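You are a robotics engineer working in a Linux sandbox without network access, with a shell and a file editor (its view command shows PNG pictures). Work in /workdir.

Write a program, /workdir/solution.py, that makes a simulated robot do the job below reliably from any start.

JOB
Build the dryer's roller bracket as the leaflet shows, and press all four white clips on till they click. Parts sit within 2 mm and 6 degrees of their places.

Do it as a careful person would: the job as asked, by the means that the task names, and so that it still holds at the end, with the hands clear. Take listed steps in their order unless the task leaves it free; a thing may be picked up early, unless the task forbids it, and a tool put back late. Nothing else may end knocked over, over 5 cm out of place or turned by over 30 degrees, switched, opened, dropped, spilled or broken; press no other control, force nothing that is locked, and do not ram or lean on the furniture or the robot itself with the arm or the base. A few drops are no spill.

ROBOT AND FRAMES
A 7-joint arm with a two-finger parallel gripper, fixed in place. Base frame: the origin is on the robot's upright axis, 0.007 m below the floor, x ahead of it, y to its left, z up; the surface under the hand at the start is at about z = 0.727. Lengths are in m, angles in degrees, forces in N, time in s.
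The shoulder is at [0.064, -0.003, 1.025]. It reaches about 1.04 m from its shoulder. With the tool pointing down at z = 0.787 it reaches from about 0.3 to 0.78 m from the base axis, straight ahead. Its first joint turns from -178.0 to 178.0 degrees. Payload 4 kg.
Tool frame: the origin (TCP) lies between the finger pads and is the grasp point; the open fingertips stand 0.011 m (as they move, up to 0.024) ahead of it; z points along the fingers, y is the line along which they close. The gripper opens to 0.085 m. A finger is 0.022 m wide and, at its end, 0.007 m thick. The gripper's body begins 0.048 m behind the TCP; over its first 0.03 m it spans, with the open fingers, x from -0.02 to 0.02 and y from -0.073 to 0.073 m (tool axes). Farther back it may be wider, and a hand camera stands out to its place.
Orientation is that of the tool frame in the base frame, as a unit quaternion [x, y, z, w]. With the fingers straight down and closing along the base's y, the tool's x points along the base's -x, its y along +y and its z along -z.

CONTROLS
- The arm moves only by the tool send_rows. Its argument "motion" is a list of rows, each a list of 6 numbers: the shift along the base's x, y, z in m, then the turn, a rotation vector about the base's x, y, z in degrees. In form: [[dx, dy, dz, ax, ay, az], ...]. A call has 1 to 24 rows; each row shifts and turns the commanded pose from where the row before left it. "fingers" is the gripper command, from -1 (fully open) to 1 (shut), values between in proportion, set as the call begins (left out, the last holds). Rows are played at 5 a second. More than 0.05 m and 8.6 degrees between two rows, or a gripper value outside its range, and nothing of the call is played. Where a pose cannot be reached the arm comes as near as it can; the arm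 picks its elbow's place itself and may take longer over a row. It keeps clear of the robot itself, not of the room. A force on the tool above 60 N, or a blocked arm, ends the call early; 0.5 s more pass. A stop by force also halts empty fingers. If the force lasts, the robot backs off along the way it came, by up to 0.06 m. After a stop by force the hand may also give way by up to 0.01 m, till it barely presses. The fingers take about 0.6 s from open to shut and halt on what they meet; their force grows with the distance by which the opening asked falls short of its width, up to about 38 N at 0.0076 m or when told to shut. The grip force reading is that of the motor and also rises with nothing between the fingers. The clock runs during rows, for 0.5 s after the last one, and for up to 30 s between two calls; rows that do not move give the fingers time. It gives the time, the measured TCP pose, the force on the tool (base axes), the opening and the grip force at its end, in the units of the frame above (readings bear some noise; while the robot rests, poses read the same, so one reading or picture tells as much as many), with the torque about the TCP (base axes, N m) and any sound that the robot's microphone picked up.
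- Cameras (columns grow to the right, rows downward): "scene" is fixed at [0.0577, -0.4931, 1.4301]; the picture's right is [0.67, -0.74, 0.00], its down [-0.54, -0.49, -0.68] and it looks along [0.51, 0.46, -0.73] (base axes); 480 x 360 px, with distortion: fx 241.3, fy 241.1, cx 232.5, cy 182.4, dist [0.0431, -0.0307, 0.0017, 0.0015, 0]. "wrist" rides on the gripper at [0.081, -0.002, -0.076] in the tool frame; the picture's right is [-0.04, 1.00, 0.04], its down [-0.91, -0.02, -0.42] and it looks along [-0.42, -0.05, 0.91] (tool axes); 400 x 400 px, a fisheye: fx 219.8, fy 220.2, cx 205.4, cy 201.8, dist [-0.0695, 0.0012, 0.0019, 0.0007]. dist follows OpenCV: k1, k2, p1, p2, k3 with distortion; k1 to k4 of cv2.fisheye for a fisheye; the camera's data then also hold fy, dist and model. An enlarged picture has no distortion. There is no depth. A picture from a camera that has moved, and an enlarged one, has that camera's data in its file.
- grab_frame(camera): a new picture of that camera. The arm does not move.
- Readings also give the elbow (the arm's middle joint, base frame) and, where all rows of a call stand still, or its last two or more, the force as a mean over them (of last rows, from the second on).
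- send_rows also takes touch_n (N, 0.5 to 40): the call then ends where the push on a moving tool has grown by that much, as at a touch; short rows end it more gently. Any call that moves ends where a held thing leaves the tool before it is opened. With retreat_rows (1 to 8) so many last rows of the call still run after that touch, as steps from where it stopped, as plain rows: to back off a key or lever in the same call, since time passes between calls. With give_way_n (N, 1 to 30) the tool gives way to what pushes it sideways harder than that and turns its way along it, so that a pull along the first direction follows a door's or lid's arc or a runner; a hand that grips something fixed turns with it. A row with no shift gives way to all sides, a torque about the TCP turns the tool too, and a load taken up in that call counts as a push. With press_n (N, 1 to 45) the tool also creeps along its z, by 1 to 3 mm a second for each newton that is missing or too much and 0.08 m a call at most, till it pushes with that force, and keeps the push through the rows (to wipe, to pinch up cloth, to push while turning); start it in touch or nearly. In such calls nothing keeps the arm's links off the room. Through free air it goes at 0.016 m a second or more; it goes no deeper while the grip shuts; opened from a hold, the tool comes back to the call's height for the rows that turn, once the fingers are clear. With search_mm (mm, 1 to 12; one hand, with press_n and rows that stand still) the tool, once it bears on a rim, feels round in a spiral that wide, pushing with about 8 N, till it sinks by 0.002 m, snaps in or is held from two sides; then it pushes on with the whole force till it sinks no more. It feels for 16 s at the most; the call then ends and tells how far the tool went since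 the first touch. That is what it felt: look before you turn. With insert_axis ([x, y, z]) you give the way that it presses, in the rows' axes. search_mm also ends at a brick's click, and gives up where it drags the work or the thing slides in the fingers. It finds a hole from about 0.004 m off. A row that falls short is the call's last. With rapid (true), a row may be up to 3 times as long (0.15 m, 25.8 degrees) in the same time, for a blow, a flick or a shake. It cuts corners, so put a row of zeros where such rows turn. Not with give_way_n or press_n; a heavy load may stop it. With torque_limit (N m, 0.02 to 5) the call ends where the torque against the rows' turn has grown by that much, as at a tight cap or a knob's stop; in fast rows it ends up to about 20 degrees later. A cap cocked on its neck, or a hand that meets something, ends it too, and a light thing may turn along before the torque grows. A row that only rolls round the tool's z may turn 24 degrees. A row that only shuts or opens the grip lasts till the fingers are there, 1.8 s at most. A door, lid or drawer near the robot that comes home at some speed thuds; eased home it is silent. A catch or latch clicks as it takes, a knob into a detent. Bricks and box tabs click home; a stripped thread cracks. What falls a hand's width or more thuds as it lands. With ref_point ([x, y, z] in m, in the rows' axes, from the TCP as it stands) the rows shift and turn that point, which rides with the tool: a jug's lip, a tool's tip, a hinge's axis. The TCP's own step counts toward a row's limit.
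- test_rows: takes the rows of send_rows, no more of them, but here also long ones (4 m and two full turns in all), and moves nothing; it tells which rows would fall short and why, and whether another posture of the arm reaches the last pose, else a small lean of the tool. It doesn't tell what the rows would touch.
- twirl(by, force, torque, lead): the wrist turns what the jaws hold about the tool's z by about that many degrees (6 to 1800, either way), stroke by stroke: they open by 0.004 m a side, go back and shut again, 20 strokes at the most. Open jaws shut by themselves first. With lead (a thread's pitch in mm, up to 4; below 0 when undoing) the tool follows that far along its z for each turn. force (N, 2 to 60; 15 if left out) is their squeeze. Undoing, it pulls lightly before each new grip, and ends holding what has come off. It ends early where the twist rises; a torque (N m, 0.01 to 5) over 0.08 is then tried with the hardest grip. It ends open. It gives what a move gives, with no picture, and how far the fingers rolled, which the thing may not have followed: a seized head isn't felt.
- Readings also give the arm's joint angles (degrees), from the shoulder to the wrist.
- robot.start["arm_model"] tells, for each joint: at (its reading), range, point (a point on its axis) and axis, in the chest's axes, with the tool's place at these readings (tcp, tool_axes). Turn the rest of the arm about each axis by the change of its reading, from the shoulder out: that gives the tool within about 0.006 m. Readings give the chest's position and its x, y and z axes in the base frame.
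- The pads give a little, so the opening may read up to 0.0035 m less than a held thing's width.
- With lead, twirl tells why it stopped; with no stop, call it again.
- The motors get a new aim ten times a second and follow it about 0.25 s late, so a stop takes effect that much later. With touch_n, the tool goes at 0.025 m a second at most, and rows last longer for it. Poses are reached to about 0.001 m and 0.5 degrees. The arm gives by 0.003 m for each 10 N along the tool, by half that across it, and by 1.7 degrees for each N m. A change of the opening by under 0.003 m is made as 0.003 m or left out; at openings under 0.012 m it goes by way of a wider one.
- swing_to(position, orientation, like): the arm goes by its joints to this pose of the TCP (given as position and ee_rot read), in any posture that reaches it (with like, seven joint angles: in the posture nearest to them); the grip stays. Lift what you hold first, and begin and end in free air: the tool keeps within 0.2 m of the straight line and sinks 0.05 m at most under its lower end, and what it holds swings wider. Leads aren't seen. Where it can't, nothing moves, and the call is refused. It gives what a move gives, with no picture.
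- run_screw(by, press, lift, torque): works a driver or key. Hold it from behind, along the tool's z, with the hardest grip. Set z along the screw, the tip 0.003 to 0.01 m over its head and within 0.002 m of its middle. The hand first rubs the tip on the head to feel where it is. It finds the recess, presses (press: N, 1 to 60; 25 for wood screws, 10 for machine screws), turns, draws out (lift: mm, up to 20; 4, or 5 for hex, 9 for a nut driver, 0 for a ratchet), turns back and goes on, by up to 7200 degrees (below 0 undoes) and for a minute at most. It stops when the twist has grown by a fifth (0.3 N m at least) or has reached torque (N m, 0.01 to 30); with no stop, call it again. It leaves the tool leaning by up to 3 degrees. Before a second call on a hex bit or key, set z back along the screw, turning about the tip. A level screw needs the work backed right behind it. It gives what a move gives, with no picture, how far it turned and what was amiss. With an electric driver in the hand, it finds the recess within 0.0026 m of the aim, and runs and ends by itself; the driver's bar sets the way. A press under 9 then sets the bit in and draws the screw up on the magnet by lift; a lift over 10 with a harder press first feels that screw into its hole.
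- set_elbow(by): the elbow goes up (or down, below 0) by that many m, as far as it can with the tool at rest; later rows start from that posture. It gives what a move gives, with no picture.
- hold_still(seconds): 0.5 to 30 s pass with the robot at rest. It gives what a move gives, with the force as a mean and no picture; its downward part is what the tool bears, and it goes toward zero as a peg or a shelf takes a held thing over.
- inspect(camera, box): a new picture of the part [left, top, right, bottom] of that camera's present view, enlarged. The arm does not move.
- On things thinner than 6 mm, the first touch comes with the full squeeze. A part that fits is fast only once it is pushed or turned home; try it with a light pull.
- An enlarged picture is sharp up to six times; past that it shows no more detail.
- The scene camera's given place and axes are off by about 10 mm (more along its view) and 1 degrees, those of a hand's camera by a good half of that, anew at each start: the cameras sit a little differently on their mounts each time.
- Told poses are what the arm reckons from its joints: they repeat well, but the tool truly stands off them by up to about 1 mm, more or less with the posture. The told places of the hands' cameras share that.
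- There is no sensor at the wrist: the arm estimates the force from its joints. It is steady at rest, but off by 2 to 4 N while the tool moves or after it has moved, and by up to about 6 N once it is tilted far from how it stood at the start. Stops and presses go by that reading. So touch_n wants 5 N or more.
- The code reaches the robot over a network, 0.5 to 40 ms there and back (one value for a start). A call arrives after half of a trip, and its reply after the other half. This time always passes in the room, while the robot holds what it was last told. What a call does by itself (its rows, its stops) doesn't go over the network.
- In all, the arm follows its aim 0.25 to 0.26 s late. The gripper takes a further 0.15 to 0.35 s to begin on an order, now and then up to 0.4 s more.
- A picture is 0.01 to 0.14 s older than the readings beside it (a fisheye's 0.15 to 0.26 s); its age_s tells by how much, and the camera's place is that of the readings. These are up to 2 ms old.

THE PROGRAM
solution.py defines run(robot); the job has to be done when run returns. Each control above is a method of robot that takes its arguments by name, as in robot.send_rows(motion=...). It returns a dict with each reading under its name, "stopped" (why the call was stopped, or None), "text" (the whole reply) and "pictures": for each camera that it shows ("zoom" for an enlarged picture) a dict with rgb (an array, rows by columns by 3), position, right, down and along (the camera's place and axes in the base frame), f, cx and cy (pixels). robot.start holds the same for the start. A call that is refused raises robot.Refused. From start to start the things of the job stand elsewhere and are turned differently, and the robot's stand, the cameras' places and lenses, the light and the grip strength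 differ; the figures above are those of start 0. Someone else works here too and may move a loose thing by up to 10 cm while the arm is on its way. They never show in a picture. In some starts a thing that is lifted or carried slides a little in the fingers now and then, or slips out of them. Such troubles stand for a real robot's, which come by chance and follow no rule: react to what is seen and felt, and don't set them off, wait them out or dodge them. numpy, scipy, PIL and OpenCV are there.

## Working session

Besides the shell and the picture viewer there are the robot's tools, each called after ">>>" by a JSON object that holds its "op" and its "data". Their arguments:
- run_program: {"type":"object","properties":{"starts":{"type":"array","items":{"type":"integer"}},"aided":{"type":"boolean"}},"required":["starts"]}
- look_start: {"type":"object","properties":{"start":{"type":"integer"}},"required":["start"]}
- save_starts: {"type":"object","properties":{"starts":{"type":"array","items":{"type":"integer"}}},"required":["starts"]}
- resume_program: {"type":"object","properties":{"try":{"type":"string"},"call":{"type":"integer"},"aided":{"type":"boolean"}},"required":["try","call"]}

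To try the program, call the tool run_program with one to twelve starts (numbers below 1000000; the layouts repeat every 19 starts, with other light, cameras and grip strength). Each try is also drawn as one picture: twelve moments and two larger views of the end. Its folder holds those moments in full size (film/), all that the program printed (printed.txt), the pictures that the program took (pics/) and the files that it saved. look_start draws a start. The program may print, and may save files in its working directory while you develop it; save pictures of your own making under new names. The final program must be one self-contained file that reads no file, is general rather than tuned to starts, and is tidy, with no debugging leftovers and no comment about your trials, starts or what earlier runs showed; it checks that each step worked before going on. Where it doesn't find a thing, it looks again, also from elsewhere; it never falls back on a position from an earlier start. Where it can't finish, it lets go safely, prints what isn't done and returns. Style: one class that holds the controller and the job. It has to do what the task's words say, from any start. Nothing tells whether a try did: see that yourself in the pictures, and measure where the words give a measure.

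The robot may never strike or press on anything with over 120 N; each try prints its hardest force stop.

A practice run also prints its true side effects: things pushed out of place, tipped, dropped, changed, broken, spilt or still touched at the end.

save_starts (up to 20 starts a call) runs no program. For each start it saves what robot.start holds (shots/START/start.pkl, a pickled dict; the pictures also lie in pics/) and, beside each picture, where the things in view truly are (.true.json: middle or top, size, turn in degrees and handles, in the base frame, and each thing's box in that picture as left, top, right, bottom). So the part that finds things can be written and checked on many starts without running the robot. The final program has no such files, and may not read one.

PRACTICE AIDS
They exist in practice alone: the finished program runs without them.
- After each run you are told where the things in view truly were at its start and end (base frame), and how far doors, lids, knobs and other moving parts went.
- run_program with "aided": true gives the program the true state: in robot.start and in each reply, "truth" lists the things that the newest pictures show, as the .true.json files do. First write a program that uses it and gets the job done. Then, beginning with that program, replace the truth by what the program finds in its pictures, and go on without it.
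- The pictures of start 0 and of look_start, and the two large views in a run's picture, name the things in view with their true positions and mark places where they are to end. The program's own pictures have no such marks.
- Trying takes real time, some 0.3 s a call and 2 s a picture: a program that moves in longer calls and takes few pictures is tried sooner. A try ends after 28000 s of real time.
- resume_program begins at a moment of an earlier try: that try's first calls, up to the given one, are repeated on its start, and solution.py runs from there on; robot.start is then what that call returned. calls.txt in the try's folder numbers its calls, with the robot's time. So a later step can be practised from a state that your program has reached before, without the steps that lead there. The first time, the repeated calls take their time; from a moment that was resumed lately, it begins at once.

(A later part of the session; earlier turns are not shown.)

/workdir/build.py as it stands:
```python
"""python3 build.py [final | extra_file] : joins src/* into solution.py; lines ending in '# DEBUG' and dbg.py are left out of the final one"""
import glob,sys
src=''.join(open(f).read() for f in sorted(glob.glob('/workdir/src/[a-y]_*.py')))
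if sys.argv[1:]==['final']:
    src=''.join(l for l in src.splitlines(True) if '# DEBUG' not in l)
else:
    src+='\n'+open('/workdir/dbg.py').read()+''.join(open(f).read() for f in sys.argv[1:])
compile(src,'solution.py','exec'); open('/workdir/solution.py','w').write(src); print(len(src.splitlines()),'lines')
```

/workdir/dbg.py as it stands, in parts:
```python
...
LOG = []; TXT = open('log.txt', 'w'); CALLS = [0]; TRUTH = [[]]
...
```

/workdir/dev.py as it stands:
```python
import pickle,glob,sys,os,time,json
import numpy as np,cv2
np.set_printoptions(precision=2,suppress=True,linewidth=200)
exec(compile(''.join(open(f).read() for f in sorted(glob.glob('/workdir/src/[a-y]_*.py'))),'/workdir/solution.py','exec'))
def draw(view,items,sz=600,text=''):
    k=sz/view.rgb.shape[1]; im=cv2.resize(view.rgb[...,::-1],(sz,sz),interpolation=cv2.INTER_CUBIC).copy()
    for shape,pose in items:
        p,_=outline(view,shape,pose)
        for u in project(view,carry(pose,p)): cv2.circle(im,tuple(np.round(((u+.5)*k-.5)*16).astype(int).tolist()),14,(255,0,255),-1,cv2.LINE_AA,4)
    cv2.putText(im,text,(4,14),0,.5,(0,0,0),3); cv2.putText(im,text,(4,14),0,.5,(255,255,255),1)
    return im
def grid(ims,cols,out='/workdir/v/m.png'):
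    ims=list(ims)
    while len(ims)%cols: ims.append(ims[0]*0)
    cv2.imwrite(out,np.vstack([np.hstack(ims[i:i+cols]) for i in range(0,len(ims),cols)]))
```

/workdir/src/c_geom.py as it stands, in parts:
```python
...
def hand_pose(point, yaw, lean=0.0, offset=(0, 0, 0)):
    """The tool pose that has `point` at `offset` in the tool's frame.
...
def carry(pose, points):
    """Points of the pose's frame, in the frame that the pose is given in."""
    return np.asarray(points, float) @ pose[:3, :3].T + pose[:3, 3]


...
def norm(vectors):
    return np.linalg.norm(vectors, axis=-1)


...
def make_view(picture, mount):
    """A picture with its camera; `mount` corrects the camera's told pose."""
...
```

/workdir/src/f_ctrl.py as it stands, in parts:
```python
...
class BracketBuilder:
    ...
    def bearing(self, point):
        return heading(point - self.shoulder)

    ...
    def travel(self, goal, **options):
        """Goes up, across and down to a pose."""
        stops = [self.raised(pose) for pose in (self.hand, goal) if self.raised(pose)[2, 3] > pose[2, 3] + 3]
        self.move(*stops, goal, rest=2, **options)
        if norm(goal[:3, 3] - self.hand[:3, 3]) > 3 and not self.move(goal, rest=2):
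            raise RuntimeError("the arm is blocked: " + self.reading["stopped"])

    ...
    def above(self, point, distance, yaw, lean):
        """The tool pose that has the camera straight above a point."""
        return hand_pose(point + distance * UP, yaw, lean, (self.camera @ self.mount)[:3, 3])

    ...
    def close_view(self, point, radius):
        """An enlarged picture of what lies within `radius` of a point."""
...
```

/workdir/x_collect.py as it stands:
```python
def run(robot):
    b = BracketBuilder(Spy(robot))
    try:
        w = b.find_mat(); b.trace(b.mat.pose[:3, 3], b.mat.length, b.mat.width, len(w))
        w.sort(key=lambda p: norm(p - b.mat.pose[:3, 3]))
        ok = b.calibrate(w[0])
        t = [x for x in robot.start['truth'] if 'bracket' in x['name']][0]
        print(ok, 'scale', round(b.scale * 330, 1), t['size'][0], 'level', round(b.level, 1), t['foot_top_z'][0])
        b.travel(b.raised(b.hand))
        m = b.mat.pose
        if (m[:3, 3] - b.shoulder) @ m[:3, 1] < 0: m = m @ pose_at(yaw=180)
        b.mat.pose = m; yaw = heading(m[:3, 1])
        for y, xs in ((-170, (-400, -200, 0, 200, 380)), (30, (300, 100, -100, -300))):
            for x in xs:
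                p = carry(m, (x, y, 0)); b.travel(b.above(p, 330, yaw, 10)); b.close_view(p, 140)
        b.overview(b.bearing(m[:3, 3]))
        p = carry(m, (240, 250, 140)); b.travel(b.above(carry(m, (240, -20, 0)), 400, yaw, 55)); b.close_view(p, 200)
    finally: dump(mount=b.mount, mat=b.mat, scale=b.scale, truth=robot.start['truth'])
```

View /workdir/v/m.png

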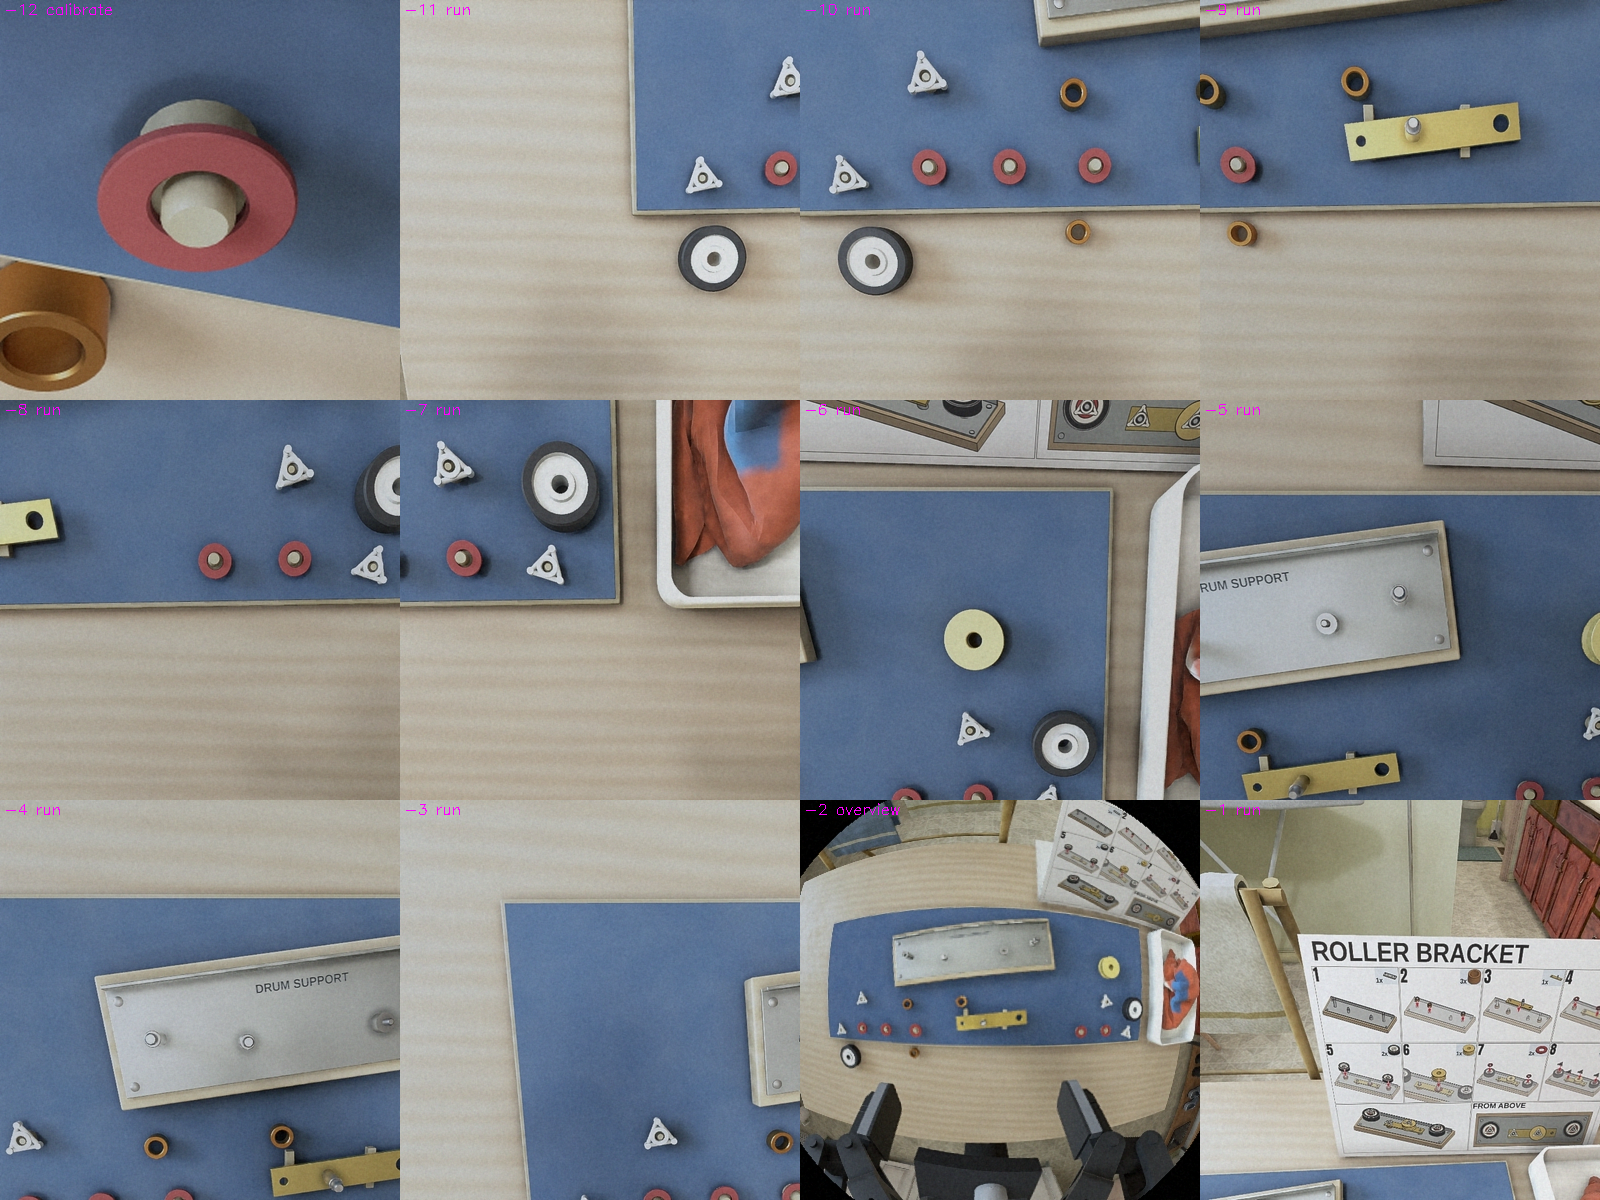

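```bash
cd /workdir; python3 - <<'E'
s=open('x_collect.py').read()
s=s.replace("p = carry(m, (240, 250, 140)); b.travel(b.above(carry(m, (240, -20, 0)), 400, yaw, 55)); b.close_view(p, 200)",
"""p = carry(m, (330, 250, 130)); b.travel(b.above(carry(m, (320, -20, 0)), 380, yaw, 45)); b.close_view(p, 215)
        for t in robot.start['truth']:
            if t['tilt'] or t['name'].split()[-1] in ('pulley', 'bushing'):
                p = np.array(t['centre']) * 1000; y = b.bearing(p)
                b.travel(b.above(p, 190, y, 15)); b.close_view(p, 45); LOG[-1]['thing'] = t
                b.travel(hand_pose(p, y + 20, 18 if norm(p[:2]-(60,0)) > 700 else 0, (0, 0, 65))); b.close_view(p, 36); LOG[-1]['thing'] = t""")
open('x_collect.py','w').write(s)
E
python3 build.py x_collect.py
```

```text
648 lines
```

>>> {"op": "run_program", "data": {"starts": [2,3,4,5,6,7,8,9,11,12,13,17], "aided": true}}

```text
start 2: the program ran to its end; ended at 100 s after 68 calls; force stops 0; side effects: none; picture: runs/009_start2/film.png
truly, at the start (base frame, m): dryer roller bracket middle [0.66, 0.132, 0.759], turned -107.0 degrees; bronze bushing middle [0.444, 0.285, 0.72], turned -172.0 degrees; red fiber washer middle [0.529, 0.321, 0.736], turned -95.0 degrees; black drum roller middle [0.438, 0.503, 0.725], turned 29.0 degrees; red fiber washer middle [0.528, 0.384, 0.736], turned 114.0 degrees; bronze bushing middle [0.419, 0.144, 0.72], turned -104.0 degrees; red fiber washer middle [0.537, -0.074, 0.736], turned -85.0 degrees; black drum roller middle [0.587, -0.221, 0.736], turned 106.0 degrees; red fiber washer middle [0.537, -0.135, 0.736], turned 105.0 degrees; bronze bushing middle [0.513, 0.241, 0.731], turned -104.0 degrees; idler arm middle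 [0.543, 0.121, 0.75], turned 85.0 degrees; red fiber washer middle [0.531, 0.257, 0.736], turned 68.0 degrees; yellow idler pulley middle [0.452, -0.012, 0.724], turned 166.0 degrees; white retaining clip middle [0.593, 0.382, 0.736], turned -87.0 degrees; white retaining clip middle [0.603, -0.13, 0.736], turned -62.0 degrees; white retaining clip middle [0.523, 0.447, 0.736], turned -67.0 degrees
truly, at the end (base frame, m): dryer roller bracket middle [0.66, 0.132, 0.759], turned -107.0 degrees; bronze bushing middle [0.444, 0.285, 0.72], turned -172.0 degrees; red fiber washer middle [0.529, 0.321, 0.736], turned -95.0 degrees; black drum roller middle [0.438, 0.503, 0.725], turned 29.0 degrees; red fiber washer middle [0.528, 0.384, 0.736], turned 114.0 degrees; bronze bushing middle [0.419, 0.144, 0.72], turned -104.0 degrees; red fiber washer middle [0.537, -0.074, 0.736], turned -85.0 degrees; black drum roller middle [0.587, -0.221, 0.736], turned 106.0 degrees; red fiber washer middle [0.537, -0.135, 0.736], turned 105.0 degrees; bronze bushing middle [0.513, 0.241, 0.731], turned -104.0 degrees; idler arm middle [0.543, 0.121, 0.75], turned 85.0 degrees; red fiber washer middle [0.531, 0.257, 0.736], turned 68.0 degrees; yellow idler pulley middle [0.452, -0.012, 0.724], turned 166.0 degrees; white retaining clip middle [0.593, 0.382, 0.736], turned -87.0 degrees; white retaining clip middle [0.603, -0.13, 0.736], turned -62.0 degrees; white retaining clip middle [0.523, 0.447, 0.736], turned -67.0 degrees
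True scale 312.6 0.311 level 725.8 0.726

start 3: the program ran to its end; ended at 108 s after 68 calls; force stops 0; side effects: none; picture: runs/009_start3/film.png
truly, at the start (base frame, m): dryer roller bracket middle [0.676, 0.222, 0.765], turned -96.0 degrees; bronze bushing middle [0.386, 0.39, 0.724], turned -74.0 degrees; red fiber washer middle [0.478, 0.432, 0.741], turned -99.0 degrees; black drum roller middle [0.384, 0.565, 0.729], turned 4.0 degrees; red fiber washer middle [0.473, 0.497, 0.741], turned -76.0 degrees; bronze bushing middle [0.479, -0.006, 0.73], turned -75.0 degrees; red fiber washer middle [0.521, 0.013, 0.741], turned 71.0 degrees; black drum roller middle [0.617, -0.109, 0.741], turned -36.0 degrees; red fiber washer middle [0.527, -0.05, 0.741], turned 66.0 degrees; bronze bushing middle [0.516, 0.646, 0.724], turned 46.0 degrees; idler arm middle [0.525, 0.228, 0.756], turned -84.0 degrees; red fiber washer middle [0.486, 0.361, 0.741], turned -61.0 degrees; yellow idler pulley middle [0.437, 0.254, 0.728], turned 16.0 degrees; white retaining clip middle [0.542, 0.5, 0.741], turned -95.0 degrees; white retaining clip middle [0.597, -0.04, 0.741], turned -77.0 degrees; white retaining clip middle [0.463, 0.562, 0.741], turned -80.0 degrees
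truly, at the end (base frame, m): dryer roller bracket middle [0.676, 0.222, 0.765], turned -96.0 degrees; bronze bushing middle [0.386, 0.39, 0.724], turned -74.0 degrees; red fiber washer middle [0.478, 0.432, 0.741], turned -99.0 degrees; black drum roller middle [0.384, 0.565, 0.729], turned 4.0 degrees; bronze bushing middle [0.479, -0.006, 0.73], turned -75.0 degrees; red fiber washer middle [0.521, 0.013, 0.741], turned 71.0 degrees; black drum roller middle [0.617, -0.109, 0.741], turned -36.0 degrees; red fiber washer middle [0.527, -0.05, 0.741], turned 66.0 degrees; idler arm middle [0.525, 0.228, 0.756], turned -84.0 degrees; red fiber washer middle [0.486, 0.361, 0.741], turned -61.0 degrees; yellow idler pulley middle [0.437, 0.254, 0.728], turned 16.0 degrees; white retaining clip middle [0.597, -0.04, 0.741], turned -77.0 degrees; white retaining clip middle [0.532, -0.117, 0.741], turned -75.0 degrees; dryer parts board middle [0.615, 0.235, 0.732], turned -84.0 degrees
True scale 330.1 0.33 level 730.0 0.73

start 4: the program ran to its end; ended at 102 s after 65 calls; force stops 0; side effects: none; picture: runs/009_start4/film.png
truly, at the start (base frame, m): dryer roller bracket middle [0.69, 0.02, 0.76], turned -106.0 degrees; bronze bushing middle [0.37, 0.253, 0.72], turned 36.0 degrees; red fiber washer middle [0.555, 0.246, 0.737], turned 104.0 degrees; black drum roller middle [0.483, 0.181, 0.725], turned 41.0 degrees; red fiber washer middle [0.557, 0.309, 0.737], turned -104.0 degrees; bronze bushing middle [0.484, 0.032, 0.72], turned 13.0 degrees; red fiber washer middle [0.542, -0.166, 0.737], turned -62.0 degrees; black drum roller middle [0.593, -0.293, 0.737], turned -129.0 degrees; red fiber washer middle [0.539, -0.23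, 0.737], turned 85.0 degrees; bronze bushing middle [0.433, 0.364, 0.72], turned 23.0 degrees; idler arm middle [0.561, 0.051, 0.752], turned -90.0 degrees; red fiber washer middle [0.553, 0.176, 0.737], turned -94.0 degrees; yellow idler pulley middle [0.462, -0.159, 0.724], turned 79.0 degrees; white retaining clip middle [0.623, 0.304, 0.737], turned -74.0 degrees; white retaining clip middle [0.607, -0.23, 0.737], turned -105.0 degrees; white retaining clip middle [0.555, 0.374, 0.737], turned -104.0 degrees
truly, at the end (base frame, m): dryer roller bracket middle [0.69, 0.02, 0.76], turned -106.0 degrees; bronze bushing middle [0.298, 0.21, 0.72], turned 26.0 degrees; black drum roller middle [0.483, 0.181, 0.725], turned 41.0 degrees; bronze bushing middle [0.484, 0.032, 0.72], turned 13.0 degrees; red fiber washer middle [0.542, -0.166, 0.737], turned -62.0 degrees; black drum roller middle [0.593, -0.293, 0.737], turned -129.0 degrees; red fiber washer middle [0.539, -0.23, 0.737], turned 85.0 degrees; idler arm middle [0.561, 0.051, 0.752], turned -90.0 degrees; yellow idler pulley middle [0.462, -0.159, 0.724], turned 79.0 degrees; white retaining clip middle [0.607, -0.23, 0.737], turned -105.0 degrees; white retaining clip middle [0.534, -0.297, 0.737], turned -100.0 degrees; dryer parts board middle [0.661, 0.036, 0.728], turned -92.0 degrees; small red t-shirt middle [0.641, -0.461, 0.752], its own corners (two of the hem, then the upper outer ends) [[0.562, -0.463, 0.72], [0.624, -0.458, 0.72], [0.68, -0.553, 0.725], [0.575, -0.396, 0.72]], the middle of its top edge [0.733, -0.486, 0.721], 19% lying open; white wash tub middle [0.643, -0.47, 0.742], turned -92.0 degrees
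True scale 323.9 0.323 level 726.0 0.726

start 5: the program ran to its end; ended at 111 s after 73 calls; force stops 0; side effects: none; picture: runs/009_start5/film.png
truly, at the start (base frame, m): dryer roller bracket middle [0.765, 0.102, 0.771], turned -102.0 degrees; bronze bushing middle [0.668, 0.31, 0.742], turned -163.0 degrees; red fiber washer middle [0.616, 0.337, 0.748], turned 85.0 degrees; black drum roller middle [0.565, 0.521, 0.741], turned 166.0 degrees; red fiber washer middle [0.619, 0.402, 0.748], turned 95.0 degrees; bronze bushing middle [0.547, -0.032, 0.736], turned 32.0 degrees; red fiber washer middle [0.59, -0.08, 0.748], turned 100.0 degrees; black drum roller middle [0.661, -0.208, 0.747], turned -102.0 degrees; red fiber washer middle [0.584, -0.145, 0.748], turned -89.0 degrees; bronze bushing middle [0.66, 0.26, 0.742], turned 24.0 degrees; idler arm middle [0.614, 0.119, 0.762], turned 88.0 degrees; red fiber washer middle [0.61, 0.268, 0.748], turned 107.0 degrees; yellow idler pulley middle [0.524, 0.137, 0.735], turned -27.0 degrees; white retaining clip middle [0.688, 0.394, 0.747], turned -107.0 degrees; white retaining clip middle [0.652, -0.146, 0.747], turned -98.0 degrees; white retaining clip middle [0.621, 0.467, 0.747], turned -127.0 degrees
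truly, at the end (base frame, m): dryer roller bracket middle [0.765, 0.102, 0.771], turned -102.0 degrees; bronze bushing middle [0.668, 0.31, 0.742], turned -163.0 degrees; red fiber washer middle [0.616, 0.337, 0.748], turned 85.0 degrees; black drum roller middle [0.565, 0.521, 0.741], turned 166.0 degrees; red fiber washer middle [0.619, 0.402, 0.748], turned 95.0 degrees; bronze bushing middle [0.547, -0.032, 0.736], turned 32.0 degrees; red fiber washer middle [0.59, -0.08, 0.748], turned 100.0 degrees; black drum roller middle [0.661, -0.208, 0.747], turned -102.0 degrees; red fiber washer middle [0.584, -0.145, 0.748], turned -89.0 degrees; bronze bushing middle [0.66, 0.26, 0.742], turned 24.0 degrees; idler arm middle [0.614, 0.119, 0.762], turned 88.0 degrees; red fiber washer middle [0.61, 0.268, 0.748], turned 107.0 degrees; yellow idler pulley middle [0.524, 0.137, 0.735], turned -27.0 degrees; white retaining clip middle [0.688, 0.394, 0.747], turned -107.0 degrees; white retaining clip middle [0.652, -0.146, 0.747], turned -98.0 degrees; white retaining clip middle [0.621, 0.467, 0.747], turned -127.0 degrees
True scale 326.6 0.328 level 737.4 0.737

start 6: the program ran to its end; ended at 98 s after 65 calls; force stops 0; side effects: none; picture: runs/009_start6/film.png
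truly, at the start (base frame, m): dryer roller bracket middle [0.721, 0.011, 0.759], turned -104.0 degrees; bronze bushing middle [0.454, 0.225, 0.718], turned -8.0 degrees; red fiber washer middle [0.544, 0.234, 0.736], turned 72.0 degrees; black drum roller middle [0.617, 0.384, 0.735], turned -101.0 degrees; red fiber washer middle [0.541, 0.298, 0.736], turned 89.0 degrees; bronze bushing middle [0.474, 0.012, 0.718], turned 4.0 degrees; red fiber washer middle [0.565, -0.185, 0.736], turned 100.0 degrees; black drum roller middle [0.617, -0.34, 0.735], turned -98.0 degrees; red fiber washer middle [0.568, -0.249, 0.736], turned -79.0 degrees; bronze bushing middle [0.623, 0.158, 0.73], turned 176.0 degrees; idler arm middle [0.568, 0.038, 0.75], turned 96.0 degrees; red fiber washer middle [0.548, 0.163, 0.736], turned -79.0 degrees; yellow idler pulley middle [0.533, -0.082, 0.734], turned -30.0 degrees; white retaining clip middle [0.61, 0.298, 0.735], turned -69.0 degrees; white retaining clip middle [0.636, -0.243, 0.735], turned -84.0 degrees; white retaining clip middle [0.535, 0.364, 0.735], turned -87.0 degrees
truly, at the end (base frame, m): dryer roller bracket middle [0.721, 0.011, 0.759], turned -104.0 degrees; bronze bushing middle [0.454, 0.225, 0.718], turned -8.0 degrees; red fiber washer middle [0.544, 0.234, 0.736], turned 72.0 degrees; black drum roller middle [0.617, 0.384, 0.735], turned -101.0 degrees; red fiber washer middle [0.541, 0.298, 0.736], turned 89.0 degrees; bronze bushing middle [0.474, 0.012, 0.718], turned 4.0 degrees; red fiber washer middle [0.565, -0.185, 0.736], turned 100.0 degrees; black drum roller middle [0.617, -0.34, 0.735], turned -98.0 degrees; red fiber washer middle [0.568, -0.249, 0.736], turned -79.0 degrees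; bronze bushing middle [0.623, 0.158, 0.73], turned 176.0 degrees; idler arm middle [0.568, 0.038, 0.75], turned 96.0 degrees; red fiber washer middle [0.548, 0.163, 0.736], turned -79.0 degrees; yellow idler pulley middle [0.533, -0.082, 0.734], turned -30.0 degrees; white retaining clip middle [0.61, 0.298, 0.735], turned -69.0 degrees; white retaining clip middle [0.636, -0.243, 0.735], turned -84.0 degrees; white retaining clip middle [0.535, 0.364, 0.735], turned -87.0 degrees
True scale 329.3 0.328 level 724.4 0.724

start 7: the program ran to its end; ended at 108 s after 69 calls; force stops 0; side effects: none; picture: runs/009_start7/film.png
truly, at the start (base frame, m): dryer roller bracket middle [0.756, 0.134, 0.771], turned -74.0 degrees; bronze bushing middle [0.503, 0.36, 0.732], turned 156.0 degrees; red fiber washer middle [0.607, 0.326, 0.749], turned 77.0 degrees; black drum roller middle [0.686, 0.447, 0.748], turned 174.0 degrees; red fiber washer middle [0.605, 0.389, 0.749], turned 107.0 degrees; bronze bushing middle [0.694, -0.035, 0.744], turned -160.0 degrees; red fiber washer middle [0.624, -0.072, 0.749], turned -85.0 degrees; black drum roller middle [0.708, -0.245, 0.748], turned -93.0 degrees; red fiber washer middle [0.625, -0.133, 0.749], turned -86.0 degrees; bronze bushing middle [0.655, 0.545, 0.732], turned 96.0 degrees; idler arm middle [0.626, 0.128, 0.763], turned 110.0 degrees; red fiber washer middle [0.61, 0.259, 0.749], turned 75.0 degrees; yellow idler pulley middle [0.751, -0.123, 0.747], turned -159.0 degrees; white retaining clip middle [0.67, 0.387, 0.748], turned -88.0 degrees; white retaining clip middle [0.692, -0.128, 0.748], turned -86.0 degrees; white retaining clip middle [0.598, 0.451, 0.748], turned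 -73.0 degrees
truly, at the end (base frame, m): dryer roller bracket middle [0.756, 0.134, 0.771], turned -74.0 degrees; black drum roller middle [0.686, 0.447, 0.748], turned 174.0 degrees; bronze bushing middle [0.694, -0.035, 0.744], turned -160.0 degrees; red fiber washer middle [0.624, -0.072, 0.749], turned -85.0 degrees; black drum roller middle [0.708, -0.245, 0.748], turned -93.0 degrees; red fiber washer middle [0.625, -0.133, 0.749], turned -86.0 degrees; idler arm middle [0.626, 0.128, 0.763], turned 110.0 degrees; yellow idler pulley middle [0.751, -0.123, 0.747], turned -159.0 degrees; white retaining clip middle [0.692, -0.128, 0.748], turned -86.0 degrees; white retaining clip middle [0.626, -0.197, 0.748], turned -80.0 degrees; small red t-shirt middle [0.74, -0.366, 0.765], its own corners (two of the hem, then the upper outer ends) [[0.663, -0.373, 0.733], [0.723, -0.364, 0.733], [0.787, -0.454, 0.738], [0.671, -0.305, 0.733]], the middle of its top edge [0.834, -0.384, 0.733], 19% lying open; white wash tub middle [0.743, -0.374, 0.757], turned -88.0 degrees; leaflet middle [0.998, -0.187, 0.859], turned -86.0 degrees; dryer parts board middle [0.725, 0.131, 0.74], turned -88.0 degrees
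True scale 313.5 0.313 level 737.2 0.738

start 8: the program ran to its end; ended at 106 s after 69 calls; force stops 0; side effects: none; picture: runs/009_start8/film.png
truly, at the start (base frame, m): dryer roller bracket middle [0.711, 0.038, 0.769], turned -88.0 degrees; bronze bushing middle [0.474, 0.272, 0.73], turned 106.0 degrees; red fiber washer middle [0.576, 0.229, 0.746], turned 94.0 degrees; black drum roller middle [0.579, 0.429, 0.741], turned 85.0 degrees; red fiber washer middle [0.574, 0.291, 0.746], turned 86.0 degrees; bronze bushing middle [0.46, 0.019, 0.73], turned -33.0 degrees; red fiber washer middle [0.576, -0.166, 0.746], turned -89.0 degrees; black drum roller middle [0.622, -0.318, 0.746], turned -27.0 degrees; red fiber washer middle [0.577, -0.227, 0.746], turned -117.0 degrees; bronze bushing middle [0.613, 0.374, 0.741], turned -45.0 degrees; idler arm middle [0.585, 0.045, 0.76], turned 92.0 degrees; red fiber washer middle [0.575, 0.164, 0.746], turned -101.0 degrees; yellow idler pulley middle [0.518, -0.047, 0.734], turned 106.0 degrees; white retaining clip middle [0.639, 0.288, 0.746], turned -103.0 degrees; white retaining clip middle [0.64, -0.225, 0.746], turned -86.0 degrees; white retaining clip middle [0.571, 0.356, 0.746], turned -64.0 degrees
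truly, at the end (base frame, m): dryer roller bracket middle [0.711, 0.038, 0.769], turned -88.0 degrees; bronze bushing middle [0.474, 0.272, 0.73], turned 106.0 degrees; red fiber washer middle [0.576, 0.229, 0.746], turned 94.0 degrees; black drum roller middle [0.644, 0.467, 0.735], turned 129.0 degrees; red fiber washer middle [0.574, 0.291, 0.746], turned 86.0 degrees; bronze bushing middle [0.46, 0.019, 0.73], turned -33.0 degrees; red fiber washer middle [0.576, -0.166, 0.746], turned -89.0 degrees; black drum roller middle [0.622, -0.318, 0.746], turned -27.0 degrees; red fiber washer middle [0.577, -0.227, 0.746], turned -117.0 degrees; bronze bushing middle [0.613, 0.374, 0.741], turned -45.0 degrees; idler arm middle [0.585, 0.045, 0.76], turned 92.0 degrees; red fiber washer middle [0.575, 0.164, 0.746], turned -101.0 degrees; yellow idler pulley middle [0.518, -0.047, 0.734], turned 106.0 degrees; white retaining clip middle [0.639, 0.288, 0.746], turned -103.0 degrees; white retaining clip middle [0.64, -0.225, 0.746], turned -86.0 degrees; white retaining clip middle [0.571, 0.356, 0.746], turned -64.0 degrees
True scale 311.3 0.311 level 736.0 0.736

start 9: the program ran to its end; ended at 102 s after 68 calls; force stops 0; side effects: none; picture: runs/009_start9/film.png
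truly, at the start (base frame, m): dryer roller bracket middle [0.472, -0.517, 0.764], turned -123.0 degrees; bronze bushing middle [0.519, -0.152, 0.726], turned -141.0 degrees; red fiber washer middle [0.528, -0.275, 0.742], turned 32.0 degrees; black drum roller middle [0.582, -0.086, 0.731], turned 151.0 degrees; red fiber washer middle [0.572, -0.234, 0.742], turned -115.0 degrees; bronze bushing middle [0.248, -0.362, 0.726], turned 131.0 degrees; red fiber washer middle [0.244, -0.545, 0.742], turned -168.0 degrees; black drum roller middle [0.185, -0.668, 0.742], turned -69.0 degrees; red fiber washer middle [0.199, -0.586, 0.742], turned -133.0 degrees; bronze bushing middle [0.699, -0.136, 0.726], turned 29.0 degrees; idler arm middle [0.403, -0.425, 0.756], turned -137.0 degrees; red fiber washer middle [0.481, -0.32, 0.742], turned 62.0 degrees; yellow idler pulley middle [0.3, -0.478, 0.741], turned -169.0 degrees; white retaining clip middle [0.613, -0.282, 0.742], turned -144.0 degrees; white retaining clip middle [0.246, -0.628, 0.742], turned -118.0 degrees; white retaining clip middle [0.615, -0.188, 0.742], turned -128.0 degrees
truly, at the end (base frame, m): dryer roller bracket middle [0.472, -0.517, 0.764], turned -123.0 degrees; bronze bushing middle [0.519, -0.152, 0.726], turned -141.0 degrees; red fiber washer middle [0.528, -0.275, 0.742], turned 32.0 degrees; black drum roller middle [0.582, -0.086, 0.731], turned 151.0 degrees; red fiber washer middle [0.572, -0.234, 0.742], turned -115.0 degrees; bronze bushing middle [0.248, -0.362, 0.726], turned 131.0 degrees; red fiber washer middle [0.244, -0.545, 0.742], turned -168.0 degrees; black drum roller middle [0.185, -0.668, 0.742], turned -69.0 degrees; red fiber washer middle [0.199, -0.586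, 0.742], turned -133.0 degrees; bronze bushing middle [0.699, -0.136, 0.726], turned 29.0 degrees; idler arm middle [0.403, -0.425, 0.756], turned -137.0 degrees; red fiber washer middle [0.481, -0.32, 0.742], turned 62.0 degrees; yellow idler pulley middle [0.3, -0.478, 0.741], turned -169.0 degrees; white retaining clip middle [0.613, -0.282, 0.742], turned -144.0 degrees; white retaining clip middle [0.246, -0.628, 0.742], turned -118.0 degrees; white retaining clip middle [0.615, -0.188, 0.742], turned -128.0 degrees
True scale 307.0 0.307 level 731.8 0.732

start 11: the program ran to its end; ended at 105 s after 72 calls; force stops 0; side effects: none; picture: runs/009_start11/film.png
truly, at the start (base frame, m): dryer roller bracket middle [0.699, 0.091, 0.767], turned 111.0 degrees; bronze bushing middle [0.571, 0.341, 0.739], turned -140.0 degrees; red fiber washer middle [0.517, 0.32, 0.744], turned 98.0 degrees; black drum roller middle [0.519, 0.531, 0.738], turned 66.0 degrees; red fiber washer middle [0.511, 0.383, 0.744], turned 110.0 degrees; bronze bushing middle [0.409, 0.125, 0.728], turned -56.0 degrees; red fiber washer middle [0.563, -0.086, 0.744], turned 96.0 degrees; black drum roller middle [0.506, -0.199, 0.732], turned -113.0 degrees; red fiber washer middle [0.57, -0.148, 0.744], turned 95.0 degrees; bronze bushing middle [0.555, 0.282, 0.739], turned -122.0 degrees; idler arm middle [0.564, 0.121, 0.759], turned -84.0 degrees; yellow idler pulley middle [0.469, 0.041, 0.731], turned 88.0 degrees; white retaining clip middle [0.577, 0.385, 0.744], turned -92.0 degrees; white retaining clip middle [0.636, -0.138, 0.744], turned -83.0 degrees; white retaining clip middle [0.501, 0.445, 0.744], turned -73.0 degrees; white retaining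 clip middle [0.574, -0.213, 0.744], turned -74.0 degrees
truly, at the end (base frame, m): dryer roller bracket middle [0.699, 0.091, 0.767], turned 111.0 degrees; black drum roller middle [0.519, 0.531, 0.738], turned 66.0 degrees; bronze bushing middle [0.409, 0.125, 0.728], turned -56.0 degrees; red fiber washer middle [0.563, -0.086, 0.744], turned 96.0 degrees; black drum roller middle [0.506, -0.199, 0.732], turned -113.0 degrees; red fiber washer middle [0.57, -0.148, 0.744], turned 95.0 degrees; bronze bushing middle [0.555, 0.282, 0.739], turned -122.0 degrees; idler arm middle [0.564, 0.121, 0.759], turned -84.0 degrees; red fiber washer middle [0.526, 0.251, 0.744], turned -74.0 degrees; yellow idler pulley middle [0.469, 0.041, 0.731], turned 88.0 degrees; white retaining clip middle [0.636, -0.138, 0.744], turned -83.0 degrees; white retaining clip middle [0.574, -0.213, 0.744], turned -74.0 degrees; dryer parts board middle [0.651, 0.129, 0.735], turned -84.0 degrees
True scale 320.6 0.32 level 733.4 0.733

start 12: the program ran to its end; ended at 104 s after 69 calls; force stops 0; side effects: none; picture: runs/009_start12/film.png
truly, at the start (base frame, m): dryer roller bracket middle [0.741, -0.016, 0.771], turned -99.0 degrees; bronze bushing middle [0.651, 0.237, 0.743], turned -131.0 degrees; red fiber washer middle [0.599, 0.23, 0.748], turned -98.0 degrees; black drum roller middle [0.592, 0.421, 0.746], turned 2.0 degrees; red fiber washer middle [0.604, 0.291, 0.748], turned 85.0 degrees; bronze bushing middle [0.654, 0.015, 0.743], turned 72.0 degrees; red fiber washer middle [0.552, -0.175, 0.748], turned -92.0 degrees; black drum roller middle [0.596, -0.314, 0.747], turned 28.0 degrees; red fiber washer middle [0.544, -0.236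, 0.748], turned -102.0 degrees; bronze bushing middle [0.543, 0.176, 0.731], turned 17.0 degrees; idler arm middle [0.581, 0.026, 0.762], turned 91.0 degrees; red fiber washer middle [0.592, 0.162, 0.748], turned 91.0 degrees; yellow idler pulley middle [0.517, 0.039, 0.735], turned 154.0 degrees; white retaining clip middle [0.671, 0.28, 0.747], turned -122.0 degrees; white retaining clip middle [0.61, -0.242, 0.747], turned -95.0 degrees; white retaining clip middle [0.609, 0.359, 0.747], turned -67.0 degrees
truly, at the end (base frame, m): dryer roller bracket middle [0.741, -0.016, 0.771], turned -99.0 degrees; bronze bushing middle [0.651, 0.237, 0.743], turned -131.0 degrees; red fiber washer middle [0.599, 0.23, 0.748], turned -98.0 degrees; black drum roller middle [0.592, 0.421, 0.746], turned 2.0 degrees; red fiber washer middle [0.604, 0.291, 0.748], turned 85.0 degrees; bronze bushing middle [0.654, 0.015, 0.743], turned 72.0 degrees; red fiber washer middle [0.552, -0.175, 0.748], turned -92.0 degrees; black drum roller middle [0.596, -0.314, 0.747], turned 28.0 degrees; red fiber washer middle [0.544, -0.236, 0.748], turned -102.0 degrees; bronze bushing middle [0.543, 0.176, 0.731], turned 17.0 degrees; idler arm middle [0.581, 0.026, 0.762], turned 91.0 degrees; red fiber washer middle [0.592, 0.162, 0.748], turned 91.0 degrees; yellow idler pulley middle [0.517, 0.039, 0.735], turned 154.0 degrees; white retaining clip middle [0.671, 0.28, 0.747], turned -122.0 degrees; white retaining clip middle [0.61, -0.242, 0.747], turned -95.0 degrees; white retaining clip middle [0.609, 0.359, 0.747], turned -67.0 degrees
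True scale 320.1 0.32 level 737.7 0.737

start 13: the program ran to its end; ended at 104 s after 68 calls; force stops 0; side effects: none; picture: runs/009_start13/film.png
truly, at the start (base frame, m): dryer roller bracket middle [0.758, 0.189, 0.773], turned 114.0 degrees; bronze bushing middle [0.487, 0.381, 0.734], turned -148.0 degrees; red fiber washer middle [0.549, 0.302, 0.75], turned -72.0 degrees; black drum roller middle [0.473, 0.233, 0.739], turned 157.0 degrees; red fiber washer middle [0.544, 0.363, 0.75], turned 77.0 degrees; bronze bushing middle [0.541, 0.107, 0.745], turned 59.0 degrees; red fiber washer middle [0.579, -0.094, 0.75], turned -90.0 degrees; black drum roller middle [0.638, -0.238, 0.75], turned -26.0 degrees; red fiber washer middle [0.584, -0.155, 0.75], turned 114.0 degrees; bronze bushing middle [0.566, 0.514, 0.734], turned -30.0 degrees; idler arm middle [0.588, 0.133, 0.764], turned 86.0 degrees; red fiber washer middle [0.553, 0.235, 0.75], turned 92.0 degrees; yellow idler pulley middle [0.497, -0.055, 0.738], turned 94.0 degrees; white retaining clip middle [0.608, 0.366, 0.75], turned -79.0 degrees; white retaining clip middle [0.649, -0.147, 0.75], turned -86.0 degrees; white retaining clip middle [0.535, 0.425, 0.75], turned -92.0 degrees
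truly, at the end (base frame, m): dryer roller bracket middle [0.758, 0.189, 0.773], turned 114.0 degrees; bronze bushing middle [0.487, 0.381, 0.734], turned -148.0 degrees; red fiber washer middle [0.549, 0.302, 0.75], turned -72.0 degrees; black drum roller middle [0.473, 0.233, 0.739], turned 157.0 degrees; red fiber washer middle [0.544, 0.363, 0.75], turned 77.0 degrees; bronze bushing middle [0.541, 0.107, 0.745], turned 59.0 degrees; red fiber washer middle [0.579, -0.094, 0.75], turned -90.0 degrees; black drum roller middle [0.638, -0.238, 0.75], turned -26.0 degrees; red fiber washer middle [0.584, -0.155, 0.75], turned 114.0 degrees; bronze bushing middle [0.566, 0.514, 0.734], turned -30.0 degrees; idler arm middle [0.588, 0.133, 0.764], turned 86.0 degrees; red fiber washer middle [0.553, 0.235, 0.75], turned 92.0 degrees; yellow idler pulley middle [0.497, -0.055, 0.738], turned 94.0 degrees; white retaining clip middle [0.608, 0.366, 0.75], turned -79.0 degrees; white retaining clip middle [0.649, -0.147, 0.75], turned -86.0 degrees; white retaining clip middle [0.535, 0.425, 0.75], turned -92.0 degrees
True scale 311.9 0.312 level 740.6 0.74

start 17: the program ran to its end; ended at 102 s after 69 calls; force stops 0; side effects: none; picture: runs/009_start17/film.png
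truly, at the start (base frame, m): dryer roller bracket middle [0.717, 0.06, 0.766], turned 89.0 degrees; bronze bushing middle [0.578, 0.34, 0.739], turned 32.0 degrees; red fiber washer middle [0.604, 0.314, 0.744], turned -80.0 degrees; black drum roller middle [0.687, 0.528, 0.732], turned 106.0 degrees; red fiber washer middle [0.61, 0.374, 0.744], turned 85.0 degrees; bronze bushing middle [0.57, 0.085, 0.739], turned -177.0 degrees; red fiber washer middle [0.571, -0.082, 0.744], turned -88.0 degrees; black drum roller middle [0.635, -0.231, 0.743], turned 31.0 degrees; red fiber washer middle [0.564, -0.141, 0.744], turned -93.0 degrees; bronze bushing middle [0.463, 0.434, 0.727], turned -123.0 degrees; idler arm middle [0.602, 0.126, 0.758], turned -86.0 degrees; red fiber washer middle [0.597, 0.247, 0.744], turned -123.0 degrees; yellow idler pulley middle [0.499, 0.245, 0.731], turned 62.0 degrees; white retaining clip middle [0.673, 0.367, 0.743], turned -80.0 degrees; white retaining clip middle [0.631, -0.145, 0.743], turned -93.0 degrees; white retaining clip middle [0.611, 0.438, 0.743], turned -97.0 degrees
truly, at the end (base frame, m): dryer roller bracket middle [0.717, 0.06, 0.766], turned 89.0 degrees; bronze bushing middle [0.578, 0.34, 0.739], turned 32.0 degrees; red fiber washer middle [0.604, 0.314, 0.744], turned -80.0 degrees; red fiber washer middle [0.61, 0.374, 0.744], turned 85.0 degrees; bronze bushing middle [0.57, 0.085, 0.739], turned -177.0 degrees; red fiber washer middle [0.571, -0.082, 0.744], turned -88.0 degrees; black drum roller middle [0.635, -0.231, 0.743], turned 31.0 degrees; red fiber washer middle [0.564, -0.141, 0.744], turned -93.0 degrees; bronze bushing middle [0.463, 0.434, 0.727], turned -123.0 degrees; idler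 arm middle [0.602, 0.126, 0.758], turned -86.0 degrees; red fiber washer middle [0.597, 0.247, 0.744], turned -123.0 degrees; yellow idler pulley middle [0.499, 0.245, 0.731], turned 62.0 degrees; white retaining clip middle [0.557, -0.204, 0.743], turned -89.0 degrees; dryer parts board middle [0.695, 0.107, 0.735], turned -95.0 degrees
True scale 312.0 0.311 level 733.4 0.733
```

```bash
cd /workdir; for R in $(ls -d runs/* | tail -12); do echo $R $(cat $R/log.txt); done; python3 - <<'E'
from dev import *
ims=[]
for R in sorted(glob.glob('runs/*'))[-12:]:
    L=[l for l in pickle.load(open(R+'/log.pkl','rb'))['log'] if 'thing' not in l]
    ims.append(draw(make_view(L[-1]['pic'],np.eye(4)),[],440,R))
grid(ims,4)
E
```

```text
runs/009_start11 [7 11s p1] [658.97 133.99 735. ] 757.83 279.6 5 [28 48s p10] calibration [ -1.61 3.29 -3.24 -0.43 0.17 -0.75 525.86 252.15 743.14 0.97] 9 0.18
runs/009_start12 [4 9s p0] [685.4 18.62 735. ] 763.31 280.73 5 [25 46s p9] calibration [ 1.05 0.92 -2.72 0.26 0.11 0.25 591.5 161.63 747.43 0.97] 9 0.19
runs/009_start13 [7 13s p1] [674.59 106.36 735. ] 772.34 283.78 5 [28 49s p10] calibration [ -2.07 -6.05 11.08 -0.29 -0.3 -0.16 553.29 235.12 750.09 0.95] 9 0.23
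runs/009_start17 [7 11s p1] [705.71 117.71 735. ] 766.25 281.9 5 [28 47s p10] calibration [ -2.4 6.58 17.06 -0.04 0.89 0.2 596.97 247.12 742.9 0.95] 9 0.16
runs/009_start2 [7 12s p1] [640.64 128.81 735. ] 728.36 266.61 5 [28 49s p10] calibration [ 2.66 -3.85 1.39 -0.29 -0.17 0.23 531.13 257.01 735.31 0.95] 9 0.17
runs/009_start3 [7 13s p1] [613.38 239.63 735. ] 810.48 297.74 5 [28 51s p10] calibration [ 0.86 -0.79 15.34 0.56 0.14 0.3 485.81 360.95 739.99 1. ] 9 0.2
runs/009_start4 [4 10s p0] [659.77 29.56 735. ] 745.91 273.83 5 [25 47s p9] calibration [ -3.59 -1.55 -4.73 -0.08 -0.53 -0.33 552.77 176.01 735.85 0.98] 9 0.2
runs/009_start5 [7 12s p1] [712.91 133.3 735. ] 792.76 290.77 5 [28 48s p10] calibration [ 6.69 -2.04 5.06 0.43 0.23 0.22 610.51 268.08 747.33 0.99] 9 0.23
runs/009_start6 [4 9s p0] [675.86 32.1 735. ] 779.07 286.48 5 [25 46s p9] calibration [ 1.04 2.71 8.8 -0.25 0.03 0.22 548.19 163.39 734.43 1. ] 9 0.21
runs/009_start7 [7 12s p1] [724.48 133.41 735. ] 760.51 278.19 5 [28 48s p10] calibration [ 1.65 2.26 7.23 1.11 -0.07 0.22 610.56 258.42 746.73 0.95] 9 0.21
runs/009_start8 [4 10s p0] [679.79 32.1 735. ] 744.07 271.96 5 [25 46s p9] calibration [ 0.92 -0.08 2.57 0.44 -0.18 0.26 574.44 163.79 745.39 0.94] 9 0.18
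runs/009_start9 [7 11s p1] [ 464.92 -483.31 735. ] 716.18 263.88 5 [28 47s p10] calibration [ 2.86 3.48 -6.71 0.26 0.08 -0.15 480.65 -320.28 741.15 0.93] 9 0.15
```

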